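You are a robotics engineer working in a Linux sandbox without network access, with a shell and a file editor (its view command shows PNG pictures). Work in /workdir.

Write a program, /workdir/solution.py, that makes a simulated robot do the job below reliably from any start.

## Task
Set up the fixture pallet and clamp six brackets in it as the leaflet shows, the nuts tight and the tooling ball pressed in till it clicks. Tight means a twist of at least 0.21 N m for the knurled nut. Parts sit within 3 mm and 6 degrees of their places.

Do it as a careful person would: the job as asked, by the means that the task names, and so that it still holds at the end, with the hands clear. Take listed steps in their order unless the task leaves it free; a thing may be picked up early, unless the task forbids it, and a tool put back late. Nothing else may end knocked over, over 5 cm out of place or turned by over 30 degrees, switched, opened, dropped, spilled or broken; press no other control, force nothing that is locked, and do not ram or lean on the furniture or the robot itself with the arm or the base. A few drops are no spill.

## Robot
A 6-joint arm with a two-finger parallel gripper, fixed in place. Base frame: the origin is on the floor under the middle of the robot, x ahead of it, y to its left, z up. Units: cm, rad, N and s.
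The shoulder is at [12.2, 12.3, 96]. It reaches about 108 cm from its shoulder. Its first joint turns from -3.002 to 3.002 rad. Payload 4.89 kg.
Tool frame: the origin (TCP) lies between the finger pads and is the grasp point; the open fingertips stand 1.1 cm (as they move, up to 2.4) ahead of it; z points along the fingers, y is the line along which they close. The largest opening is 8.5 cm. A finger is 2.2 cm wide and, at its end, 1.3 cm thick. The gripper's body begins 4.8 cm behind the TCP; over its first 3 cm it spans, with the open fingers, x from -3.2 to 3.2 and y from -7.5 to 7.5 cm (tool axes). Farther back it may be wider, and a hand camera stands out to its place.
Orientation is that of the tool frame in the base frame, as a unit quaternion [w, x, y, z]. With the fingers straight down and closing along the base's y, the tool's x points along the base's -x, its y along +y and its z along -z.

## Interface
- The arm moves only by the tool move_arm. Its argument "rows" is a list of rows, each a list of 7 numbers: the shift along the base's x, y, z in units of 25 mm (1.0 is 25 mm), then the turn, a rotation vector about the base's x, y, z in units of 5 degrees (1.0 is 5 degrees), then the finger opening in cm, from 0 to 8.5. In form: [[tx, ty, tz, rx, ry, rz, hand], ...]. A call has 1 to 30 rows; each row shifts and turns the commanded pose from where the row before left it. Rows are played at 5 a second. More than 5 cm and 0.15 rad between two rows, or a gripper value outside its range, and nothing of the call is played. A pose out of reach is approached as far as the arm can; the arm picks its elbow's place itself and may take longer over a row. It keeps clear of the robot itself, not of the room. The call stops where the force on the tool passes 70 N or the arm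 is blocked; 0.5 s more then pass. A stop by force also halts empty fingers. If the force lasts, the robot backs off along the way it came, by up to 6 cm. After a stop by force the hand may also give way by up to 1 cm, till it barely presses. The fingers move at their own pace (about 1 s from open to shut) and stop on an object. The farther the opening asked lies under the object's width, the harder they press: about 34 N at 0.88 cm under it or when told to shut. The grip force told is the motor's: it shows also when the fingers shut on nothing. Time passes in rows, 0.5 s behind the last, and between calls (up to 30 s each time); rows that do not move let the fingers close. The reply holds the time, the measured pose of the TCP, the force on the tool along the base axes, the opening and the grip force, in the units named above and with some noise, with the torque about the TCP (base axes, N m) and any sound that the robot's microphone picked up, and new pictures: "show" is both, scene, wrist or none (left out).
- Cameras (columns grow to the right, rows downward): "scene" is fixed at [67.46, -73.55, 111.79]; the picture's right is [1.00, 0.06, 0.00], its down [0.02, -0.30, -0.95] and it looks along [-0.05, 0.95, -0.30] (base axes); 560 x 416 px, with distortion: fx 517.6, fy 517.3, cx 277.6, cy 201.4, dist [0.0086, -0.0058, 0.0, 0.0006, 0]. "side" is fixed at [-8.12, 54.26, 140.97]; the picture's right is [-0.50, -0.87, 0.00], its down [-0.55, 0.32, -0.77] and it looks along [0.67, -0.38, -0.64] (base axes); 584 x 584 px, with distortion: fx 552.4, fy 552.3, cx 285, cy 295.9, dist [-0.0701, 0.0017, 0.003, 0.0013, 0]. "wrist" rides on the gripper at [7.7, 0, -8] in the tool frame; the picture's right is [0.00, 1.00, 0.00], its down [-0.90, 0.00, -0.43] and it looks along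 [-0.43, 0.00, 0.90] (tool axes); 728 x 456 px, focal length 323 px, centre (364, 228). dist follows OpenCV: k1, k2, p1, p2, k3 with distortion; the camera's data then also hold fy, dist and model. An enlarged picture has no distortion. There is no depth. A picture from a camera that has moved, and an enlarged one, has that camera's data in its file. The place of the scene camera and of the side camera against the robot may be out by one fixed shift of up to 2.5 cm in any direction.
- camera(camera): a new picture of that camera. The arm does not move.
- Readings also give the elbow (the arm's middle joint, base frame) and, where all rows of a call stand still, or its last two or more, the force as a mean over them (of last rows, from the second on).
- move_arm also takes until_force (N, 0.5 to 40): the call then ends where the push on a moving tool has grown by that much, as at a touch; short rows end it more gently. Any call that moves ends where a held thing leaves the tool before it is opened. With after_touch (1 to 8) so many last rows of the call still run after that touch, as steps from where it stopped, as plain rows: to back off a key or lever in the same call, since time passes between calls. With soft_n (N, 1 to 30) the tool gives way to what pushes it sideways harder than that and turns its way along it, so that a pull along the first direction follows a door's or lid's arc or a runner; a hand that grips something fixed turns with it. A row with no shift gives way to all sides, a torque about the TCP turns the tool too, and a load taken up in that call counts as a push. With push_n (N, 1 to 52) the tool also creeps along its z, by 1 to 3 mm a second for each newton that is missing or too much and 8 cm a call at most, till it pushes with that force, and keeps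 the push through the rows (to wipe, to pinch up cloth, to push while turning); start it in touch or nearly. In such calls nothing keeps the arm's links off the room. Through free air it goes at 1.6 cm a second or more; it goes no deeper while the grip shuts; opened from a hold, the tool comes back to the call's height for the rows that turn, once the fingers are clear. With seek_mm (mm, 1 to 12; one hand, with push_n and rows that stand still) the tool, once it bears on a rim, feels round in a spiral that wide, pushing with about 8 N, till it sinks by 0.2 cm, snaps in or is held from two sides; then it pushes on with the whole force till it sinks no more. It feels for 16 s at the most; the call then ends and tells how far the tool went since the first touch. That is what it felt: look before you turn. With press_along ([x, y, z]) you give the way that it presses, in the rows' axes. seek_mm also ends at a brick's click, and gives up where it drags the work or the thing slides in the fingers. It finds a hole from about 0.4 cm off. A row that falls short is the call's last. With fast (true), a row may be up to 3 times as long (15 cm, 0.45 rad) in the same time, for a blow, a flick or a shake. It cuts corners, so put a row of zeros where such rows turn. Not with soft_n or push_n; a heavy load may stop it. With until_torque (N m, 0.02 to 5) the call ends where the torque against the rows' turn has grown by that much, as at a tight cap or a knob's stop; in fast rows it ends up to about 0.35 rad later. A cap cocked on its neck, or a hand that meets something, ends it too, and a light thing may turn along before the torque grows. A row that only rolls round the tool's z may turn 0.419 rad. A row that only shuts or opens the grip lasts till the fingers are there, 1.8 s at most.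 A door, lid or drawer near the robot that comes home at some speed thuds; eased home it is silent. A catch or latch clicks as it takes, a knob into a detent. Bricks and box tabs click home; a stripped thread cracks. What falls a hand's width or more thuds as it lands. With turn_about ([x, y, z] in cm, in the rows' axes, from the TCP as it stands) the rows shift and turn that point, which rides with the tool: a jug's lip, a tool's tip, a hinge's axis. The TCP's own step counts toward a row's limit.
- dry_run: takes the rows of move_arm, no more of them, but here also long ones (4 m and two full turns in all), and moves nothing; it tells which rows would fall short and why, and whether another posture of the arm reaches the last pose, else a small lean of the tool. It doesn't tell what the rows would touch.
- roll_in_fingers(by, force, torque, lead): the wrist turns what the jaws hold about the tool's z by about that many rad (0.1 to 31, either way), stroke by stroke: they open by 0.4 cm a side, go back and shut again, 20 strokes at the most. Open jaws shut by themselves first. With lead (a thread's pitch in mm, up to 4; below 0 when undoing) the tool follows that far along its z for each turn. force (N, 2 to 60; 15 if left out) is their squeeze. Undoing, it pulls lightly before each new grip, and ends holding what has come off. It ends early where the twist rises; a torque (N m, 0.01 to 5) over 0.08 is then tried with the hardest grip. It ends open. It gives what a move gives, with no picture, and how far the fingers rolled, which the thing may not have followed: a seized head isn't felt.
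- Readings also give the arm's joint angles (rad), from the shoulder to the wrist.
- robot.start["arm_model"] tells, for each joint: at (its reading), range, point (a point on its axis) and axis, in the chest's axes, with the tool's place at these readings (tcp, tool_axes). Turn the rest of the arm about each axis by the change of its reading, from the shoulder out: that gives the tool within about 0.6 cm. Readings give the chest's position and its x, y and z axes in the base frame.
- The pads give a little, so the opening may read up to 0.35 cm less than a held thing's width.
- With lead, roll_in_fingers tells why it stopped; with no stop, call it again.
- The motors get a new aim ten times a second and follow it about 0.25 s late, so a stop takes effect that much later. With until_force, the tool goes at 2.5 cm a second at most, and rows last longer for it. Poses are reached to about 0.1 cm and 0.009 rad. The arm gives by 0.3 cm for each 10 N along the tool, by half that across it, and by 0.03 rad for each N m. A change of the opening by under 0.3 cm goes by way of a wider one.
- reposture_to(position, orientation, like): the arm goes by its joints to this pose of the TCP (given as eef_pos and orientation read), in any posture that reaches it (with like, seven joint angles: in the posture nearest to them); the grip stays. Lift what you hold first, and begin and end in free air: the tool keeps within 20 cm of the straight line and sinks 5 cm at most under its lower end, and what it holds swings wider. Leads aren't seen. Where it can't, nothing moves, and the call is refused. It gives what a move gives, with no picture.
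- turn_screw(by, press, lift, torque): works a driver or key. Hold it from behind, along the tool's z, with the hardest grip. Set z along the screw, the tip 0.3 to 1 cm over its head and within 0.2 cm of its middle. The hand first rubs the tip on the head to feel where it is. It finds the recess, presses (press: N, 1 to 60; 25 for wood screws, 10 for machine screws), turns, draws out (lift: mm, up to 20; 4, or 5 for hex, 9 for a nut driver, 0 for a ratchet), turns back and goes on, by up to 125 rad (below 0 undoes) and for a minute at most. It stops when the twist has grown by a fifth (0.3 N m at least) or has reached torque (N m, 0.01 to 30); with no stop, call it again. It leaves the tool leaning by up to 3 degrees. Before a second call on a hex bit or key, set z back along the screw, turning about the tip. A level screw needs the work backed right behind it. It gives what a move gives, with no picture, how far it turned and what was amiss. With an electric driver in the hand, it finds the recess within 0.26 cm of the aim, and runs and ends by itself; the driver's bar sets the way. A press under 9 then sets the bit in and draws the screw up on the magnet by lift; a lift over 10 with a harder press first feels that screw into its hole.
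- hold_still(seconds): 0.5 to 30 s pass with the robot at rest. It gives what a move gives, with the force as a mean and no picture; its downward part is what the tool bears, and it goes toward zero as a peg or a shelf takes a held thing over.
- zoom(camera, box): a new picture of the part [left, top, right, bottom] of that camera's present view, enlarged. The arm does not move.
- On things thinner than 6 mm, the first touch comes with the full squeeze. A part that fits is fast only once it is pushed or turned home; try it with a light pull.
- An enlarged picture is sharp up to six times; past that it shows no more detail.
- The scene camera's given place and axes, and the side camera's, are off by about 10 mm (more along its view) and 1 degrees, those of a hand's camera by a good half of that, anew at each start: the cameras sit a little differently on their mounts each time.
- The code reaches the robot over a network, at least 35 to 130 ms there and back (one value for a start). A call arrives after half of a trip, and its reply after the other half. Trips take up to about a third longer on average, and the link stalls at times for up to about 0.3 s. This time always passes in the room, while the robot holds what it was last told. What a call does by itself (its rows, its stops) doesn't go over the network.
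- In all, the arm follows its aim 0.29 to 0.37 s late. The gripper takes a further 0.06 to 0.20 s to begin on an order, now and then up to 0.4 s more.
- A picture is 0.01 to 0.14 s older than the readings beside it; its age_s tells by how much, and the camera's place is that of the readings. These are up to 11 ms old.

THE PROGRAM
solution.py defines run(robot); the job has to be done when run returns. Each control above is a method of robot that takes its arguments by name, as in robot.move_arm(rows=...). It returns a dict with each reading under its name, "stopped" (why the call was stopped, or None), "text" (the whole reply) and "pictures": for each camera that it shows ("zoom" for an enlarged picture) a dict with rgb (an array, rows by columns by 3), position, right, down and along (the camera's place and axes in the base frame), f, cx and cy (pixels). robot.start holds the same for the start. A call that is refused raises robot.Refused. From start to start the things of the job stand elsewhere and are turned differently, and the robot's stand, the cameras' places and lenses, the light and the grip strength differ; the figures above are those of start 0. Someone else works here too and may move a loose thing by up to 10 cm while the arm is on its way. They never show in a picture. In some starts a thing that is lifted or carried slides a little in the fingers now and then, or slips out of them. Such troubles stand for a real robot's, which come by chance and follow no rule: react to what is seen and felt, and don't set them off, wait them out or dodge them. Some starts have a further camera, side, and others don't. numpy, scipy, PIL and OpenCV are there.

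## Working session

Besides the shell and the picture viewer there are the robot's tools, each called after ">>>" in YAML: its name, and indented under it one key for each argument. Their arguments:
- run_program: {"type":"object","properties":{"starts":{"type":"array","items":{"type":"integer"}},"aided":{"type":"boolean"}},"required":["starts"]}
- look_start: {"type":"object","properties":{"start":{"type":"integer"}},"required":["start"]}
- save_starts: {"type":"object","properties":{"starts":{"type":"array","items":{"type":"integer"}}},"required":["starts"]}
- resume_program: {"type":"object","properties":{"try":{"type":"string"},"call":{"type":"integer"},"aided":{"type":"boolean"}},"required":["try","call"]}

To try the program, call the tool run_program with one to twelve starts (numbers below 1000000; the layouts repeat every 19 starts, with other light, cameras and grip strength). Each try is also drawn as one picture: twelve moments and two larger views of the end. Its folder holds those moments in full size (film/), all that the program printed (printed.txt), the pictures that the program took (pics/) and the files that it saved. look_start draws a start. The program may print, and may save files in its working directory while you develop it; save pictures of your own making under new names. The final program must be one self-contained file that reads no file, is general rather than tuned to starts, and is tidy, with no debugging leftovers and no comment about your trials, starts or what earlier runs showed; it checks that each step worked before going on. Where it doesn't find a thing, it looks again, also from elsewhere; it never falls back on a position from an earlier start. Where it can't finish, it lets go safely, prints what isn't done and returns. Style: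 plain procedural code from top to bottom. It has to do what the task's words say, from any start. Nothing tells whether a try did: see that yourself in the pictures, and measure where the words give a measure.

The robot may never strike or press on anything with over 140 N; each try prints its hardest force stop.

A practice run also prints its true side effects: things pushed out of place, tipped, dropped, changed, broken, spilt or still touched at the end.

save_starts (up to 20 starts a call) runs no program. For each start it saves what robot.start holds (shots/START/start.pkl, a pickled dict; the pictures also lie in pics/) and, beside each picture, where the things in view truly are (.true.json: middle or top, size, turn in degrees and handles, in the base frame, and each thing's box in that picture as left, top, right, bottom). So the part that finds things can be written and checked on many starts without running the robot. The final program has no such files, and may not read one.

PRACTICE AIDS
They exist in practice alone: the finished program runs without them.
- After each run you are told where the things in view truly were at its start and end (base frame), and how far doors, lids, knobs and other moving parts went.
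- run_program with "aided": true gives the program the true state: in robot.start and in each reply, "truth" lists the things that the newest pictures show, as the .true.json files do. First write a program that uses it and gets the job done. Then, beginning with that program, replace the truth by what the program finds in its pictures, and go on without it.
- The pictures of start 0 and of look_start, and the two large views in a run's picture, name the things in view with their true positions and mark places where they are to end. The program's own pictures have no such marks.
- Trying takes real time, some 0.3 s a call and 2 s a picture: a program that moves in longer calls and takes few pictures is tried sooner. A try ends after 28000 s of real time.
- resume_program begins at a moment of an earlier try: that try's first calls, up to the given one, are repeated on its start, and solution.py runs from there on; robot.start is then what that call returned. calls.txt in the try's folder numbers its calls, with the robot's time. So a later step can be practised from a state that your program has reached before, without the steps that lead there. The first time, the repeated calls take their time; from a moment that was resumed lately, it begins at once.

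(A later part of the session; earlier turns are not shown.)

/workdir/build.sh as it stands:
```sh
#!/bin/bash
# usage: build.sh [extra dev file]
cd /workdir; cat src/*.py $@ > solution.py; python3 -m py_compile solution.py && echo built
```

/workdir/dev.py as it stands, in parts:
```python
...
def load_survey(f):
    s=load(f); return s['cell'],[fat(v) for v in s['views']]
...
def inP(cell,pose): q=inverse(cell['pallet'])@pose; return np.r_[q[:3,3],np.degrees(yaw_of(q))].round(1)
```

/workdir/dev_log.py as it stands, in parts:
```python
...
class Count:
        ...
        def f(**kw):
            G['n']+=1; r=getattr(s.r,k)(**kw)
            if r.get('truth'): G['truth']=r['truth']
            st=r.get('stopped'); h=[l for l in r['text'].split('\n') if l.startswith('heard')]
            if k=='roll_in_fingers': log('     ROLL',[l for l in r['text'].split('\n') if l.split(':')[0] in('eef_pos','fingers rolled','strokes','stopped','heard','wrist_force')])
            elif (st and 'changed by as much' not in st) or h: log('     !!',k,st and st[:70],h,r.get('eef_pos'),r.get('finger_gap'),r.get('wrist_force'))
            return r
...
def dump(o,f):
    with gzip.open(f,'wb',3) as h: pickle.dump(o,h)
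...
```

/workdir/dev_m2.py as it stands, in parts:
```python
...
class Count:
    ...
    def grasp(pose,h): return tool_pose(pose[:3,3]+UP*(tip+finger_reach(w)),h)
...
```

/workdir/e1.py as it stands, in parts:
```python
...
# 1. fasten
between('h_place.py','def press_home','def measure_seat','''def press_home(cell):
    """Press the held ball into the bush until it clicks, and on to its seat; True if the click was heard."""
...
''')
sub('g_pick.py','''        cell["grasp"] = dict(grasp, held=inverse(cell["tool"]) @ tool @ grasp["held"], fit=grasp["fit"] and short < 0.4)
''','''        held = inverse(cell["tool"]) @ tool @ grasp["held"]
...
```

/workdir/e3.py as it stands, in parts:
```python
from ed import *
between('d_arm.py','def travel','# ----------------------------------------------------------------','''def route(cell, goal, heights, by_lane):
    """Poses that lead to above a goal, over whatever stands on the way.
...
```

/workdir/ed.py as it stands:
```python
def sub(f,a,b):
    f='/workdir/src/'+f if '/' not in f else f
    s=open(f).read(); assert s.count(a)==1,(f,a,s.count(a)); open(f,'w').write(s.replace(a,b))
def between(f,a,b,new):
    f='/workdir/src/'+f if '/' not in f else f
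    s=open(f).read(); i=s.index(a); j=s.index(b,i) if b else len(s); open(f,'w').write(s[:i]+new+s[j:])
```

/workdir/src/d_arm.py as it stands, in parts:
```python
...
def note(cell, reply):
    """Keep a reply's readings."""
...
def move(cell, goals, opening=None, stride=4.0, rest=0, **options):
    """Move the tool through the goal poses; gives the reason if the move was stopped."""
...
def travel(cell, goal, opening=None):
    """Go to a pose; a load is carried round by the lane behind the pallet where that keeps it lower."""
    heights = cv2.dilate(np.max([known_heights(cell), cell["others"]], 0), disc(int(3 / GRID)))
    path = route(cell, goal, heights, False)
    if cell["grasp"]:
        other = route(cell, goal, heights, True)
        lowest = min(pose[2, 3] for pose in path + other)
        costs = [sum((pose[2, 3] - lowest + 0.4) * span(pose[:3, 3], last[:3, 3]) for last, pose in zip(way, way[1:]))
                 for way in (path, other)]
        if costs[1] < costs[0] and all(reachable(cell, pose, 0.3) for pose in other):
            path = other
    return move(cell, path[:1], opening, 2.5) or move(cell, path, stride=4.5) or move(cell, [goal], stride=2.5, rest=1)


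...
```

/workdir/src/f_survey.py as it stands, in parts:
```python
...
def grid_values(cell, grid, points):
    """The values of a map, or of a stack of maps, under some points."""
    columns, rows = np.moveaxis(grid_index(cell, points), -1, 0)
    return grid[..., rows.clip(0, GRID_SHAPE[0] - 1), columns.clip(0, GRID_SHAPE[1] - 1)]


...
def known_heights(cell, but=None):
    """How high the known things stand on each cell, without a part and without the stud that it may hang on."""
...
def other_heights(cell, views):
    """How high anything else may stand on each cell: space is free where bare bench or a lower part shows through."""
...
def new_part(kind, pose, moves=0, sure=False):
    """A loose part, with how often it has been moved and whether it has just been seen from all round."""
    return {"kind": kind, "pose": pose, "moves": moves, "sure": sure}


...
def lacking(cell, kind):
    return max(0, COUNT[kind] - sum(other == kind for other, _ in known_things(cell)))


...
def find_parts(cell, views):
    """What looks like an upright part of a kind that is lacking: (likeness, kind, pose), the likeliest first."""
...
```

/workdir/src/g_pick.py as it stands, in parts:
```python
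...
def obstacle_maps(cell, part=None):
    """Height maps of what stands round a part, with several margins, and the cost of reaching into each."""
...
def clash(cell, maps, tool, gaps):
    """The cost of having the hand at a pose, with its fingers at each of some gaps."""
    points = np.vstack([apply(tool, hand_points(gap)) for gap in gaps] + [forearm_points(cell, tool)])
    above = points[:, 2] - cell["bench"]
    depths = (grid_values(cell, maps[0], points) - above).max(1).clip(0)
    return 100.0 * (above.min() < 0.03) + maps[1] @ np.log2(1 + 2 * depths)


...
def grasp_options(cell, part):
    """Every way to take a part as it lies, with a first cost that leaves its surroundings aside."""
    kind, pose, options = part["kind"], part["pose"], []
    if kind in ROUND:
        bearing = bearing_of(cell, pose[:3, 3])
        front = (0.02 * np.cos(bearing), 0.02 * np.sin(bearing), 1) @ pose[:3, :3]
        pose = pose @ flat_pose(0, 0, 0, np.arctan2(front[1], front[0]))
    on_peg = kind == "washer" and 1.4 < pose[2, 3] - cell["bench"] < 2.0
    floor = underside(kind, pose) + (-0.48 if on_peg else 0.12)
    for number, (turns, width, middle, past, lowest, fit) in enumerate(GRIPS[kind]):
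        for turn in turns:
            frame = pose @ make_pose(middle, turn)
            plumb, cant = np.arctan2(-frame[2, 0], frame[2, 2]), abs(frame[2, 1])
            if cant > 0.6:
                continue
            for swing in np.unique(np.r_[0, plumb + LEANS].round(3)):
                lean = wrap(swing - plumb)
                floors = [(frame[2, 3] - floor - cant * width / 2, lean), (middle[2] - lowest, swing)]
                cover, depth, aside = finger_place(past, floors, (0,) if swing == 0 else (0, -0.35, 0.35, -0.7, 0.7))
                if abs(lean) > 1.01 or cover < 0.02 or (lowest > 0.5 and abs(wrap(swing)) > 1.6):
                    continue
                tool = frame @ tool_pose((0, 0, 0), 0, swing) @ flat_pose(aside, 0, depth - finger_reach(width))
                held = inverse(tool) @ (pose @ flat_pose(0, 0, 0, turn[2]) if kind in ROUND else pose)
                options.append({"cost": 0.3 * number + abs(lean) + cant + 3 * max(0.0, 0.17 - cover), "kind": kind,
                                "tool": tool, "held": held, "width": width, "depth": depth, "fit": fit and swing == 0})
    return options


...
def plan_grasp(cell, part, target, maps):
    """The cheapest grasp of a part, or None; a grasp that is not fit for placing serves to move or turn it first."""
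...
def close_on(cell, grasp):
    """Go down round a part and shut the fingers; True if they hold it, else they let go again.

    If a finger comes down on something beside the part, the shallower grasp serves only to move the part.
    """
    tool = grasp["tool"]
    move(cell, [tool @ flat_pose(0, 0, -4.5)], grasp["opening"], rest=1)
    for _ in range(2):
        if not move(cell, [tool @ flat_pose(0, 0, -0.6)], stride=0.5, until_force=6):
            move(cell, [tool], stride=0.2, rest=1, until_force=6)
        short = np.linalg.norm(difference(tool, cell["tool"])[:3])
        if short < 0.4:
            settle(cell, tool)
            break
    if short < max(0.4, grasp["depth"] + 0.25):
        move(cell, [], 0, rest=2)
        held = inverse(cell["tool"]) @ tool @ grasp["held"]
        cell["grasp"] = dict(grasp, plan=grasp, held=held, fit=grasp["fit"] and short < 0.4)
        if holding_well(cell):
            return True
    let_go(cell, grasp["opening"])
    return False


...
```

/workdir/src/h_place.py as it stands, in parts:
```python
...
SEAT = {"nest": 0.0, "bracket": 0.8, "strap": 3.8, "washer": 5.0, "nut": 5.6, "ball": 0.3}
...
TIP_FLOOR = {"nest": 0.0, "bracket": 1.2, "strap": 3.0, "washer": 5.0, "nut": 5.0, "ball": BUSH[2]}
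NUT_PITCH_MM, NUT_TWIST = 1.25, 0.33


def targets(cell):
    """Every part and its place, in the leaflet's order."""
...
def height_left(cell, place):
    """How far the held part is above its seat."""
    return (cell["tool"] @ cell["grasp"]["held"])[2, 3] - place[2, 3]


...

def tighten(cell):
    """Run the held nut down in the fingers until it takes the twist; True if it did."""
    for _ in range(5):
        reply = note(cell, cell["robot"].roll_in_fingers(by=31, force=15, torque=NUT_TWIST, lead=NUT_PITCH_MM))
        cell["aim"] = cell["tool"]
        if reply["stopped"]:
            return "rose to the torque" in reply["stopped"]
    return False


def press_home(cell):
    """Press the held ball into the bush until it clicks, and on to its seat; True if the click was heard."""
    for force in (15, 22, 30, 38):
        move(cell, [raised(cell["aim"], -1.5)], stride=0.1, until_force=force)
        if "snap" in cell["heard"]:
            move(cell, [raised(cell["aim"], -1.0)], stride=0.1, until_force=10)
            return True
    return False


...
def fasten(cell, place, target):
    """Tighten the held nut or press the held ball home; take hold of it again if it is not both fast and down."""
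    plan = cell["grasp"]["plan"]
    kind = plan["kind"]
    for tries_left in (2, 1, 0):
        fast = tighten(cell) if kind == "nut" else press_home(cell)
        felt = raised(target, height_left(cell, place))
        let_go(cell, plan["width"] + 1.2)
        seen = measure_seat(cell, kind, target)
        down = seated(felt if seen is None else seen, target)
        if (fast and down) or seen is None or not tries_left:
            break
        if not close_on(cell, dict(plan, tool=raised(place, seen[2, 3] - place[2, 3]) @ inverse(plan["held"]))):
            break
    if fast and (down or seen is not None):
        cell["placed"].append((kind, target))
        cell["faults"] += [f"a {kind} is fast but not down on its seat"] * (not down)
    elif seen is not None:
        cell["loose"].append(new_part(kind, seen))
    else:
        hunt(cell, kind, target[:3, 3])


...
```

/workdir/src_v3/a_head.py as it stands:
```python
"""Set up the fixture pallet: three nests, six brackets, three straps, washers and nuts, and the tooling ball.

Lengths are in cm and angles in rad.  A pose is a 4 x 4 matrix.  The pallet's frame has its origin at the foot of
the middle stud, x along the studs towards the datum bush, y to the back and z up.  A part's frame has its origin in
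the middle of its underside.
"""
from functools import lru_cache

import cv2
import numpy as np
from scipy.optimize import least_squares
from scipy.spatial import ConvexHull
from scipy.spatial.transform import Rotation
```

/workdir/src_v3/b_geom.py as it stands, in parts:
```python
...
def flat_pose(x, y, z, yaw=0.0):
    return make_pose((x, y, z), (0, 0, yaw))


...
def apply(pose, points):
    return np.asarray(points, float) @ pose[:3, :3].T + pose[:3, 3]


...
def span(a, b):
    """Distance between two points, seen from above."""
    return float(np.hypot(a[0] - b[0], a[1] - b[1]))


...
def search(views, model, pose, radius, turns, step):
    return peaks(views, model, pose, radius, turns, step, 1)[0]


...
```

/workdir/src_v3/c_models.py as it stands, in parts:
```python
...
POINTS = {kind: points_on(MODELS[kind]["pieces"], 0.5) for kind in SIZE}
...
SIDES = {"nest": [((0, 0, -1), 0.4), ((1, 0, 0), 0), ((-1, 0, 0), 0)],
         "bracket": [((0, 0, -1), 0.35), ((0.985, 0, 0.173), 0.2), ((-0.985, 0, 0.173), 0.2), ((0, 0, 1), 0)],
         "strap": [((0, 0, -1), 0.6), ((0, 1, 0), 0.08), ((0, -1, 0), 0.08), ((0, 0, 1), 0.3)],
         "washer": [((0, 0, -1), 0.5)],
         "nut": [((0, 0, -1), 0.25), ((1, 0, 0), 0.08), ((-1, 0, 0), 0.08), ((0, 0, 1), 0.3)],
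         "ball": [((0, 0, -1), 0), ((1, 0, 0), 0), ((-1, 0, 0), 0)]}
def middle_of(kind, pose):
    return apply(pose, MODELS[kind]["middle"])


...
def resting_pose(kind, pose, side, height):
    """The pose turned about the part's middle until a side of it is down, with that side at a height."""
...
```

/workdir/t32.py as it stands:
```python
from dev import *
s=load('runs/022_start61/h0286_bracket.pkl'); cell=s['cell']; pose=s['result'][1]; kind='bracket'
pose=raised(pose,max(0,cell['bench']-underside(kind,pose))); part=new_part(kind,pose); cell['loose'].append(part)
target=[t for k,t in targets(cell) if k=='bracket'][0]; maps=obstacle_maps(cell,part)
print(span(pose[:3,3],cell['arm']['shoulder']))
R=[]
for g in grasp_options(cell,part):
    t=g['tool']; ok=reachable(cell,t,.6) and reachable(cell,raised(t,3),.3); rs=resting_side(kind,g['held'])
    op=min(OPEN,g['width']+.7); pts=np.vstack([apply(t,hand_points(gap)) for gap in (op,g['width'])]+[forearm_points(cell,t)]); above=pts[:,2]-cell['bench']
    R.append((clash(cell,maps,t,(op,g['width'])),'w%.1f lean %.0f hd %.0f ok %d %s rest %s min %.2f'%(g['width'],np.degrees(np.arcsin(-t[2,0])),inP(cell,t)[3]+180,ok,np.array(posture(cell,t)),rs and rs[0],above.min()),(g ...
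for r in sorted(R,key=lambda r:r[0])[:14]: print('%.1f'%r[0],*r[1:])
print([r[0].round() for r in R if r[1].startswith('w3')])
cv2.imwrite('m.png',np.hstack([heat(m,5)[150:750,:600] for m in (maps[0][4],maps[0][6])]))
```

```bash
cd /workdir; sed -n '/^ 2[6-9][0-9]/,$p' runs/022_start61/log.txt | cut -c1-170 | awk '{k=$2 $3; if(k==p && $2!="HUNT"){c++; next} if(c) print "   (+" c " more)"; c=0; p=k; print}' | head -90; cat ed.py; sed -n 1,200p dev.py | cut -c1-200 | head -60
```

```text
 260    look bracket [-43.6 20.8 -2.2 y39] 0.82 moved [   0.1     0.06   -0.   -179.95] [0.91, 0.25] 
 260    grasp cost 7.01 fit 0 w 5.8 open 7.3 lean 20 posture [ 1.03 -2.16]
 267      gap change 5.8 5.28 at [-43.2 21.0 5.1 y39 t160]
 267    pick -> False gap 5.28
 277    HUNT bracket r 12 0.75 [-42.8 21.0 -1.0 y-110 t99] 33s
 286    HUNT bracket r 2 0.81 [-42.8 21.0 -1.0 y-111 t99] 11s
 286 == bracket [-42.8 21.0 -0.9 y-111 t99] to [-12.0 0.0 0.8 y0] sim 484 real 760
 289    look bracket [-42.8 21.0 -0.9 y-110 t99] 0.80 moved [-0.02 -0.01 -0.    0.09] [1.0, 0.37] 
 289    grasp cost 23.24 fit 0 w 6.6 open 7.3 lean 10 posture [ 0.68 -2.61]
 291      NOTE descent stop [ 0.43  0.22  2.29  0.21  0.03 -0.1 ] [1.1, 1.2, 1.7] [0.03, 0.04, -0.08] gap 7.35
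   (+1 more)
 294    NOTE close_on failed
 294    pick -> False gap 7.33
 294 == bracket [-42.8 21.0 -0.9 y-110 t99] to [-12.0 0.0 0.8 y0] sim 506 real 778
 298    look bracket [-42.8 21.0 -0.9 y-110 t99] 0.76 moved [ 0.01  0.01 -0.    0.04] [1.0, 0.36] 
 298    grasp cost 27.24 fit 0 w 6.6 open 7.3 lean 10 posture [ 0.66 -2.61]
 300      NOTE descent stop [0.33 0.15 2.32 0.23 0.03 0.08] [0.0, -0.2, 0.4] [0.07, 0.01, -0.03] gap 7.35
   (+1 more)
 303    NOTE close_on failed
 303    pick -> False gap 7.35
 303 == bracket [-42.8 21.0 -0.9 y-110 t99] to [-12.0 0.0 0.8 y0] sim 516 real 791
 307    look bracket [-42.8 21.0 -0.9 y-110 t99] 0.80 moved [ 0.01  0.02 -0.   -0.01] [1.0, 0.17] 
 307    grasp cost 27.45 fit 0 w 6.6 open 8.1 lean -10 posture [ 7.53 -2.56]
 309      NOTE descent stop [-0.56 -0.34  4.09  0.13  0.06 -0.  ] [1.0, -0.8, 1.5] [0.04, 0.03, 0.02] gap 8.14
   (+1 more)
 312    NOTE close_on failed
 312    pick -> False gap 8.1
 312 == bracket [-42.8 21.0 -0.9 y-110 t99] to [-12.0 0.0 0.8 y0] sim 527 real 803
 316    look bracket [-42.8 21.0 -0.9 y-110 t99] 0.88 moved [-0.04 -0.03 -0.   -0.07] [1.0, 0.22] 
 316    grasp cost 29.00 fit 0 w 6.6 open 7.3 lean -10 posture [0.68 0.53]
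 318      NOTE descent stop [ 0.34  0.18  2.3   0.43  0.07 -0.19] [1.1, 0.6, 1.5] [0.07, 0.04, -0.11] gap 7.37
   (+1 more)
 321    NOTE close_on failed
 321    pick -> False gap 7.34
 321 == bracket [-42.8 21.0 -0.9 y-110 t99] to [-12.0 0.0 0.8 y0] sim 543 real 818
 325    look bracket [-42.8 20.9 -0.9 y-110 t99] 0.77 moved [-0.04 -0.02  0.    0.07] [0.94, 0.23] 
 325    grasp cost 29.87 fit 0 w 6.6 open 8.1 lean 10 posture [7.6  0.58]
 327      NOTE descent stop [-0.5  -0.35  3.79 -0.08  0.01 -0.13] [2.4, -0.7, -1.7] [-0.03, 0.01, -0.03] gap 8.09
   (+1 more)
 330    NOTE close_on failed
 330    pick -> False gap 8.13
 330 == bracket [-42.8 20.9 -0.9 y-110 t99] to [-12.0 0.0 0.8 y0] sim 553 real 831
 334    look bracket [-42.9 20.9 -0.9 y-111 t99] 0.42 moved [-0.06 -0.01  0.   -0.16] [0.81, 0.51] 
 334    grasp cost 31.14 fit 0 w 6.6 open 8.1 lean 30 posture [12.75  0.58]
 336      !! move_arm stopped in row 3: the force on the tool passed its limit at 70 N (the  [] [40.09, 79.71, 82.45] 8.59 [-0.4, -2.4, 7.7]
 336      NOTE descent stop [-2.39 -0.15  6.19  4.54  0.99  1.48] [-0.4, -2.4, 7.7] [0.22, 0.14, 0.14] gap 8.59
   (+1 more)
 339    NOTE close_on failed
 339    pick -> False gap 8.11
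 339 == bracket [-42.9 20.9 -0.9 y-111 t99] to [-12.0 0.0 0.8 y0] sim 565 real 844
 343    look bracket [-42.8 21.0 -0.9 y-110 t99] 0.82 moved [0.11 0.01 0.   0.1 ] [1.0, 0.16] 
 343    grasp cost 31.10 fit 0 w 6.6 open 8.1 lean -30 posture [12.71 -2.56]
 345      !! move_arm stopped in row 3: the force on the tool passed its limit at 74 N (the  [] [39.99, 79.66, 82.4] 8.61 [-0.7, -0.1, 5.4]
 345      NOTE descent stop [-2.6  -0.21  6.14  4.98  1.8   1.79] [-0.7, -0.1, 5.4] [0.17, 0.16, -0.02] gap 8.61
   (+1 more)
 348    NOTE close_on failed
 348    pick -> False gap 8.09
 348 == bracket [-42.8 21.0 -0.9 y-110 t99] to [-12.0 0.0 0.8 y0] sim 579 real 857
 352    look bracket [-42.8 21.0 -0.9 y-110 t99] 0.85 moved [-0.    0.02 -0.    0.09] [1.0, 0.32] 
 352    grasp cost 31.24 fit 0 w 6.6 open 7.3 lean 10 posture [ 0.68 -2.61]
 354      NOTE descent stop [ 0.31  0.18  2.37  0.1   0.   -0.15] [0.4, 0.9, 0.3] [0.06, 0.06, -0.03] gap 7.3
   (+1 more)
 357    NOTE close_on failed
 357    pick -> False gap 7.32
 357 == bracket [-42.8 21.0 -0.9 y-110 t99] to [-12.0 0.0 0.8 y0] sim 592 real 870
 361    look bracket [-42.8 21.0 -0.9 y-110 t99] 0.86 moved [ 0.04  0.01 -0.   -0.03] [0.99, 0.16] 
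 361    grasp cost 31.45 fit 0 w 6.6 open 8.1 lean -10 posture [ 7.54 -2.56]
 363      NOTE descent stop [-0.23 -0.4   2.55 -0.23  0.1  -0.03] [-0.7, -0.5, 1.1] [0.07, 0.03, 0.03] gap 8.08
   (+1 more)
 366    NOTE close_on failed
 366    pick -> False gap 8.08
 366 == bracket [-42.8 21.0 -0.9 y-110 t99] to [-12.0 0.0 0.8 y0] sim 603 real 881
 370    look bracket [-42.8 20.9 -0.9 y-110 t99] 0.87 moved [-0.07 -0.02  0.   -0.08] [1.0, 0.23] 
 370    grasp cost 32.34 fit 0 w 6.6 open 8.1 lean -50 posture [14.57 -2.64]
 371      !! move_arm stopped in row 2: the force on the tool passed its limit at 94 N (the  [] [38.74, 78.93, 82.46] 8.62 [-1.4, -2.1, 5.5]
 371      NOTE descent stop [-3.75 -0.92  6.19  6.53  0.74  0.62] [-1.4, -2.1, 5.5] [0.16, 0.13, 0.09] gap 8.62
   (+2 more)
 375    NOTE close_on failed
 375    pick -> False gap 8.15
 375 == bracket [-42.8 20.9 -0.9 y-110 t99] to [-12.0 0.0 0.8 y0] sim 615 real 894
 379    look bracket [-42.8 20.9 -0.9 y-110 t99] 0.81 moved [ 0.01 -0.01 -0.    0.02] [1.0, 0.2] 
 379    grasp cost 33.00 fit 0 w 6.6 open 7.3 lean -10 posture [0.71 0.53]
 381      NOTE descent stop [0.42 0.28 2.31 0.12 0.01 0.17] [0.8, 0.2, 1.0] [0.03, -0.01, -0.04] gap 7.31
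   (+1 more)
 384    NOTE close_on failed
 384    pick -> False gap 7.3
 384 == bracket [-42.8 20.9 -0.9 y-110 t99] to [-12.0 0.0 0.8 y0] sim 632 real 911
 388    look bracket [-42.8 20.9 -0.9 y-110 t99] 0.71 moved [-0.02 -0.01  0.    0.06] [0.94, 0.2] 
 388    grasp cost 33.87 fit 0 w 6.6 open 8.1 lean 10 posture [7.62 0.58]
 390      NOTE descent stop [-0.56 -0.38  4.04  0.07  0.39 -0.1 ] [1.0, -1.9, 0.5] [0.0, 0.04, -0.01] gap 8.12
def sub(f,a,b):
    f='/workdir/src/'+f if '/' not in f else f
    s=open(f).read(); assert s.count(a)==1,(f,a,s.count(a)); open(f,'w').write(s.replace(a,b))
def between(f,a,b,new):
    f='/workdir/src/'+f if '/' not in f else f
    s=open(f).read(); i=s.index(a); j=s.index(b,i) if b else len(s); open(f,'w').write(s[:i]+new+s[j:])
import json,cv2,numpy as np,glob,os
for _f in sorted(glob.glob('/workdir/src/*.py')): exec(compile(open(_f).read(),_f,'exec'))
np.set_printoptions(precision=3,suppress=True,linewidth=170)
def rawview(f):
    f=f[:-4] if f.endswith('.png') else f
    c=json.load(open(f+'.json')); P=np.eye(4)
    P[:3,:3]=Rotation.from_matrix(np.array([c['right'],c['down'],c['along']]).T).as_matrix(); P[:3,3]=c['position']
    return dict(rgb=np.ascontiguousarray(cv2.imread(f+'.png')[...,::-1]),pose=P,f=c['f'],centre=np.array([c['cx'],c['cy']])-.5,screens=[],name=f,gains=None)
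def draw(view,model,pose,im=None,col=(255,0,255),scale=1):
    if im is None: im=cv2.resize(np.ascontiguousarray(view['rgb'][...,::-1]),None,fx=scale,fy=scale,interpolation=cv2.INTER_CUBIC)
    pts,pix,n=seen_edges(view,model,pose)
    for p in pix: cv2.circle(im,tuple((((p+.5)*scale-.5)*16).astype(int)),14,col,-1,cv2.LINE_AA,4)
    return im
def edge_report(model,scene,reach=0.15):
    """per fixed edge: shift that would fit best"""
    for k,(P,T) in enumerate(model['edges']):
        circle=np.linalg.norm(T.mean(0))<0.1; c=P.mean(0)
        def sc(v): return scene
        A=[];b=[];w=[]
        m=dict(model,edges=[(P,T)],rods=[],balls=[])
        for view,pose in scene:
            pts,pix,n=seen_edges(view,m,pose)
            if not len(pts): continue
            off,cl=match_edges(view,pix,n,max(2,reach*pixels_per_cm(view,pose)))
            ds=[np.tile(e,(len(pts),1)) for e in np.eye(3)]+([unit(pts-c)] if circle else [])
            A.append(np.stack([np.sum((project(view,apply(pose,pts+1e-3*d))-pix)*n,1)/1e-3 for d in ds],1)); b.append(off); w.append(cl)
        if not A: continue
        A=np.vstack(A);b=np.concatenate(b);w=np.concatenate(w); x=np.zeros(A.shape[1])
        for s in (6,3,2,1,1,.7):
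            ww=w/(1+((A@x-b)/s)**2)**2; x=np.linalg.solve(A.T@(A*ww[:,None])+np.eye(len(x))*5,A.T@(ww*b))
        print(k,'circle' if circle else 'line',c,('r %.3f'%np.linalg.norm(P[0]-c)) if circle else T[0],'->',c+x[:3],('r %.3f'%(np.linalg.norm(P[0]-c)+x[3])) if circle else '','n %d inl %.2f'%(len(b),w
def bundle(build,dims,scene_of,spread,reaches,dimspread=None,verbose=True,x0=None):
    """like fit_edges, with the model's dimensions free. dims: dict"""
    names=list(dims); d0=np.array([dims[k] for k in names],float); nd=len(names)
    sp=np.r_[[ (dimspread or {}).get(k,0.3) for k in names],spread]; x=np.zeros(len(sp))
    if x0 is not None: x[nd:]=x0
    B=lambda x: build(**dict(zip(names,d0+x[:nd])))
    def allp(m,view,pose):
        eye=apply(inverse(pose),view['pose'][:3,3]); e=outline(m,eye); return np.vstack([a[0] for a in e])
    for reach in reaches:
        m=B(x); M=[]
        for view,pose in scene_of(x[nd:]):
            pts,pix,n=seen_edges(view,m,pose); A=allp(m,view,pose)
            from scipy.spatial import cKDTree
            idx=cKDTree(A).query(pts)[1]
            rp=max(2,reach*pixels_per_cm(view,pose)); off,cl=match_edges(view,pix,n,rp)
            M.append((idx,pix+off[:,None]*n,n,cl,np.full(len(pts),rp),pts,len(A)))
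        def res(x,m=None):
            return np.concatenate([np.sum((project(view,apply(pose,k[5] if m is None else allp(m,view,pose)[k[0]]))-k[1])*k[2],1) for (view,pose),k in zip(scene_of(x[nd:]),M)])
        r=res(x); J=[]
        for j,e in enumerate(np.eye(len(x))):
            J.append((res(x+1e-6*e,B(x+1e-6*e) if j<nd else None)-r)/1e-6)
        J=np.stack(J,1); cl=np.concatenate([k[3] for k in M]); sc=.3*np.concatenate([k[4] for k in M]); ch=np.zeros(len(x))
        for wd in (2.5,1.5,1,1):
            w=cl/(1+((r+J@ch)/(wd*sc))**2)**2/(3*sc)**2
            H=J.T@(J*w[:,None])+np.diag(sp**-2.); ch=-np.linalg.solve(H,J.T@(w*r)+x/sp**2)
        x=x+ch
    sd=np.sqrt(np.diag(np.linalg.inv(H)))
    if verbose: print({k:'%.3f+-%.3f'%(v,s) for k,v,s in zip(names,d0+x[:nd],sd)},'median miss px %.2f'%np.median(np.abs(r[cl>.5])))
    return B(x),x[nd:]
```

```bash
cd /workdir; cp -r src src_v4
cat > e4.py <<'E'
from ed import *
sub('g_pick.py',"""                floors = [(frame[2, 3] - floor - cant * width / 2, lean), (middle[2] - lowest, swing)]
""","""                floors = [(frame[2, 3] - floor - cant * width / 2, lean), (middle[2] - lowest, swing),
                          (frame[2, 3] - cell["bench"] - 0.1 - cant * (width / 2 + 1.7), lean)]
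""")
sub('g_pick.py',"""    move(cell, [tool @ flat_pose(0, 0, -4.5)], grasp["opening"], rest=1)
""","""    move(cell, [tool @ flat_pose(0, 0, -4.5)], grasp["opening"], stride=1.0, rest=1, until_force=12)
""")
sub('d_arm.py',"""    return move(cell, path[:1], opening, 2.5) or move(cell, path, stride=4.5) or move(cell, [goal], stride=2.5, rest=1)
""","""    return (move(cell, path[:1], opening, 2.5) or move(cell, path, stride=4.5)
            or move(cell, [goal], stride=2.5, rest=1, until_force=15))
""")
sub('a_head.py',"from functools import lru_cache\n","import re\nfrom functools import lru_cache\n")
sub('h_place.py',"NUT_PITCH_MM, NUT_TWIST = 1.25, 0.33\n","NUT_PITCH_MM = 1.25\nTWIST_ASKED, TWIST_ENOUGH = 0.33, 0.24    # N m; tight means 0.21\n")
between('h_place.py','def tighten(cell):','def press_home','''def tighten(cell, place):
    """Run the held nut down till it takes the twist asked, or till the fingers slip at one that is enough; True if so."""
    for _ in range(6):
        lead = NUT_PITCH_MM if height_left(cell, place) > 0.05 else 0.1
        reply = note(cell, cell["robot"].roll_in_fingers(by=31, force=15, torque=TWIST_ASKED, lead=lead))
        cell["aim"] = cell["tool"]
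        if reply["stopped"]:
            slip = re.search(r"slip, at about ([\\d.]+) N m", reply["stopped"])
            return float(slip[1]) >= TWIST_ENOUGH if slip else "rose to the torque" in reply["stopped"]
    return False


''')
sub('h_place.py','fast = tighten(cell) if','fast = tighten(cell, place) if')
sub('h_place.py',"""    if fast and (down or seen is not None):
        cell["placed"].append((kind, target))
        cell["faults"] += [f"a {kind} is fast but not down on its seat"] * (not down)
""","""    if fast + down + (seen is not None) >= 2:
        cell["placed"].append((kind, target))
        cell["faults"] += [f"a {kind} is {'not down on its seat' if fast else 'not surely fast'}"] * (not (fast and down))
""")
E
python3 e4.py; python3 t32.py | cut -c1-150; cat t28.py; sed -n 60,200p dev.py | cut -c1-220
```

```text
87.9022969732353
0.0 w5.8 lean 20 hd 249 ok 0 [-4.927 -2.665] rest (0, 0, -1) min 0.06 [0. 0. 0. 0. 0. 0. 0. 0.]
0.0 w5.8 lean 30 hd 249 ok 0 [-8.897 -2.716] rest (0, 0, -1) min 0.06 [0. 0. 0. 0. 0. 0. 0. 0.]
0.0 w5.8 lean 38 hd 249 ok 0 [-12.063  -2.762] rest (0, 0, -1) min 0.06 [0. 0. 0. 0. 0. 0. 0. 0.]
0.0 w5.8 lean 20 hd 249 ok 0 [-4.927 -2.665] rest (0, 0, -1) min 0.06 [0. 0. 0. 0. 0. 0. 0. 0.]
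0.0 w5.8 lean 30 hd 249 ok 0 [-8.897 -2.716] rest (0, 0, -1) min 0.06 [0. 0. 0. 0. 0. 0. 0. 0.]
0.0 w5.8 lean 38 hd 249 ok 0 [-12.063  -2.762] rest (0, 0, -1) min 0.06 [0. 0. 0. 0. 0. 0. 0. 0.]
0.0 w3.0 lean 20 hd 156 ok 1 [ 5.488 -1.089] rest (0.985, 0, 0.173) min 0.17 [0. 0. 0. 0. 0. 0. 0. 0.]
0.0 w3.0 lean 30 hd 154 ok 1 [ 8.142 -1.098] rest (0.985, 0, 0.173) min 0.17 [0. 0. 0. 0. 0. 0. 0. 0.]
0.0 w3.0 lean 37 hd 152 ok 1 [ 9.995 -1.095] rest (0.985, 0, 0.173) min 0.17 [0. 0. 0. 0. 0. 0. 0. 0.]
0.0 w3.0 lean -56 hd 325 ok 1 [12.931  2.125] rest (0.985, 0, 0.173) min 0.15 [0. 0. 0. 0. 0. 0. 0. 0.]
0.0 w3.0 lean -49 hd 328 ok 1 [12.163  2.08 ] rest (0.985, 0, 0.173) min 0.16 [0. 0. 0. 0. 0. 0. 0. 0.]
0.0 w3.0 lean -39 hd 331 ok 1 [10.423  2.05 ] rest (0.985, 0, 0.173) min 0.16 [0. 0. 0. 0. 0. 0. 0. 0.]
0.7 w5.8 lean -40 hd 69 ok 0 [-12.824   0.367] rest (0, 0, -1) min 0.06 [0.  0.  0.  0.  0.  2.1 0.  0. ]
0.7 w5.8 lean -40 hd 69 ok 0 [-12.824   0.367] rest (0, 0, -1) min 0.06 [0.  0.  0.  0.  0.  2.1 0.  0. ]
[np.float64(25.0), np.float64(25.0), np.float64(24.0), np.float64(20.0), np.float64(11.0), np.float64(4.0), np.float64(6.0), np.float64(1.0), np.float
from dev import *
import sys,time
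from multiprocessing import Pool
cv2.setNumThreads(1)
cell0,views=load_survey('runs/020_start41/survey3.pkl'); cell0['loose']=[p for p in cell0['loose'] if p['kind']=='holder']
def case(a):
    kind,n,x,y,yaw=a; cell=dict(cell0); T=targets(cell); k=[t[0] for t in T].index(kind); cell['placed']=T[:k]; target=T[k][1]
    pose=cell['pallet']@flat_pose(x,y,0,np.radians(yaw))@resting_pose(kind,np.eye(4),SIDES[kind][n][0],-2.2)
    part=new_part(kind,pose); out='%s side%d %s yaw %d r%.0f:'%(kind,n,(x,y),yaw,span(pose[:3,3],cell['arm']['shoulder'])); t=time.time()
    for _ in range(5):
        cell['loose']=cell['loose']+[part]; g=plan_grasp(cell,part,target,obstacle_maps(cell,part))
        if g is None: out+=' NONE'; break
        out+=' c%.1f w%.1f l%.0f'%(g['cost'],g['width'],np.degrees(np.arcsin(-g['tool'][2,0])))
        if g['fit']: out+=' FIT'; break
        forget(cell,part); cell['grasp']=g; cell['tool']=raised(g['tool'],3); rel,rest=choose_spot(cell,target); cell['grasp']=None
        tl=rel@inverse(g['held']); out+='>%.0f t%.0f |'%(np.degrees(np.arcsin(-tl[2,0])),np.degrees(np.arccos(np.clip(rest[2,2],-1,1))))
        part=new_part(kind,rest,part['moves']+1)
    print(out,'%.0fs'%(time.time()-t),flush=True)
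cs=[('ball',1,26,41,y) for y in range(0,360,45)]+[('ball',1,20,15,y) for y in (0,90,200)]+[('nut',1,26,41,y) for y in (0,60,150)]+[('bracket',1,26,38,y) for y in (0,60,150)]+[('bracket',1,20,15,0),('strap',1,26,38,60),('nut',1,20,15,0)]
Pool(2).map(case,cs,1)
    return B(x),x[nd:]
import pickle,mont,gzip
def load(f):
    try: return pickle.load(gzip.open(f))
    except gzip.BadGzipFile: return pickle.load(open(f,'rb'))
def survey_data(i):
    d=glob.glob(f'/workdir/runs/00[678]_start{i}/survey.pkl')[0]; s=pickle.load(open(d,'rb'))
    T=json.load(open(f'/workdir/shots/{i}/pics/000_scene.true.json'))['things']
    g=balance(s['views'][2]['rgb'])
    for v in s['views']: v['gains']=g; add_screens(v,[apply(v['tool'],c) for c in hand_pieces(8.5)])
    return s['cell'],s['views'],T
def bgr(v): return np.ascontiguousarray(v['rgb'][...,::-1])
def fat(v):
    v=dict(v); v['rgb']=cv2.imdecode(v['png'],1); add_screens(v,[apply(v['tool'],c) for c in hand_pieces(v['gap'])]); return v
def dshot(f):
    v,p=load(f); return fat(v),p
def deg(d): return np.r_[d[:3],np.degrees(d[3:])]
def load_survey(f):
    s=load(f); return s['cell'],[fat(v) for v in s['views']]
def topview(cell,views,z=0.0,k=3):
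    x,y=np.meshgrid(np.arange(GRID_CORNER[0],60,GRID/k)-GRID*(k-1)/2/k,np.arange(GRID_CORNER[1],54,GRID/k)-GRID*(k-1)/2/k)
    P=apply(cell['pallet'],np.stack([x,y,np.full(x.shape,PALLET[4]+z)],-1)); best=np.full(x.shape,9e9); im=np.zeros(x.shape+(3,),np.uint8)
    for v in views:
        d=np.hypot(*np.moveaxis(P-v['pose'][:3,3],-1,0)[:2]); ok=mask_at(v,v['clear'],P)&(d<best)
        c=cv2.remap(bgr(v),project(v,P).astype(np.float32),None,cv2.INTER_LINEAR); im[ok]=c[ok]; best[ok]=d[ok]
    return im
def heat(h,k=3,shape=None):
    c=cv2.applyColorMap((np.sqrt(np.clip(h/16,0,1))*255).astype(np.uint8),cv2.COLORMAP_JET); c[h==0]=0
    return cv2.resize(c,None,fx=k,fy=k,interpolation=cv2.INTER_NEAREST)
def new_cell(f):
    cell,views=load_survey(f)
    if 'chest' in cell:
        cell['arm']=dict(cell['arm'],shoulder=cell['arm']['axis']+cell['chest']); cell.update(loose=[],refuted=[],grasp=None,surveys=0)
    cell['area']=bench_area(cell,views); cell['others']=other_heights(cell,views); cell['open']=open_bench(cell); cell['found']=find_parts(cell,views); cell['loose']=[new_part(k,p) for s,k,p in cell['found'] if s>.55]
    cell["others"], cell["blue"] = other_heights(cell, views), blue_heights(cell, views)
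    return cell,views
def inP(cell,pose): q=inverse(cell['pallet'])@pose; return np.r_[q[:3,3],np.degrees(yaw_of(q))].round(1)
```

```bash
cd /workdir; cat > t33.py <<'E'
# fallen parts near their own places: how good is the best grasp?
from dev import *
import sys,time
from multiprocessing import Pool
cv2.setNumThreads(1)
def setup(f):
    cell,views=load_survey(f); cell['loose']=[]; cell['placed']=[]
    for s,k,p in find_parts(cell,views):
        if s>.55 and lacking(cell,k): cell['loose'].append(new_part(k,p))
    cell['others']=other_heights(cell,views); return cell
def case(f):
    cell0=setup(f); rng=np.random.default_rng(int(f.split('start')[1].split('/')[0])); T=targets(cell0); out=[]; order=[t[0] for t in T]
    for part0 in cell0['loose']:
        kind=part0['kind']
        if kind=='holder': continue
        k=order.index(kind); done=0
        for trial in range(30):
            cell=dict(cell0); cell['placed']=T[:k]
            cell['loose']=[p for p in cell0['loose'] if p is not part0 and (p['kind']=='holder' or order.index(p['kind'])>=k)]
            side=SIDES[kind][rng.integers(len(SIDES[kind]))][0]
            if kind=='nest': side=SIDES[kind][0][0]
            pose=flat_pose(0,0,0,rng.uniform(0,7))@resting_pose(kind,np.eye(4),side,cell['bench'])
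            pose=flat_pose(*(part0['pose'][:2,3]+rng.normal(0,2.5,2)-middle_of(kind,pose)[:2]),0)@pose
            pts=apply(pose,POINTS[kind]); H=np.max([known_heights(cell),cell['others'],cell['blue']],0)
            if (grid_values(cell,H,pts)>pts[:,2]-cell['bench']+.1).any() or not grid_values(cell,cell['area'],pts).all(): continue
            part=new_part(kind,pose); cell['loose'].append(part); maps=obstacle_maps(cell,part); g=plan_grasp(cell,part,T[k][1],maps)
            c=clash(cell,maps,g['tool'],(g['opening'],g['width'])) if g else 99
            out.append((f,kind,side,pose,c))
            if c>4: print(f[5:16],kind,side,inP(cell,pose),'r%.0f'%span(pose[:3,3],cell['arm']['shoulder']),'clash %.1f'%c,g and 'w%.1f'%g['width'],flush=True)
            done+=1
            if done==2: break
    return out
fs=sorted(glob.glob('runs/022_start*/survey1.pkl'))+sorted(glob.glob('runs/020_start4[3-9]/survey1.pkl'))
R=sum(Pool(2).map(case,fs,1),[]); pickle.dump(R,open('tmp/t33.pkl','wb'))
for k in SEAT:
    c=np.array([r[4] for r in R if r[1]==k]); print(k,len(c),[(c>t).sum() for t in (2,4,8,15,90)])
E
nohup python3 t33.py > tmp/t33.txt 2>&1 &
./build.sh dev_log.py; sleep 100; cat tmp/t33.txt
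```

```text
built
022_start51 nut (-1, 0, 0) [24.4 25.7 -0.7 -7.4] r93 clash 5.1 w3.0
022_start50 bracket (0, 0, 1) [-41.3  19.5   1.4 167.7] r74 clash 16.6 w6.6
022_start53 nut (0, 0, -1) [31.9 34.9 -2.2 87.1] r108 clash 99.0 None
022_start53 nut (1, 0, 0) [28.5 30.5 -0.7 88.2] r103 clash 13.0 w1.8
022_start52 washer (0, 0, -1) [ 39.3   6.2  -2.2 141.7] r74 clash 7.0 w2.4
022_start55 nut (0, 0, 1) [26.2 34.3 -0.4 34.3] r99 clash 6.7 w3.0
022_start55 nut (0, 0, -1) [11.5 29.2 -2.2 72.2] r89 clash 8.4 w3.0
022_start55 bracket (0, 0, 1) [-26.3   1.8   1.4  55.5] r60 clash 8.6 w6.6
022_start55 bracket (0, 0, 1) [-32.6   3.2   1.4 143. ] r63 clash 5.2 w6.6
022_start55 bracket (0, 0, 1) [-23.5  32.    1.4 -62. ] r89 clash 5.3 w6.6
```

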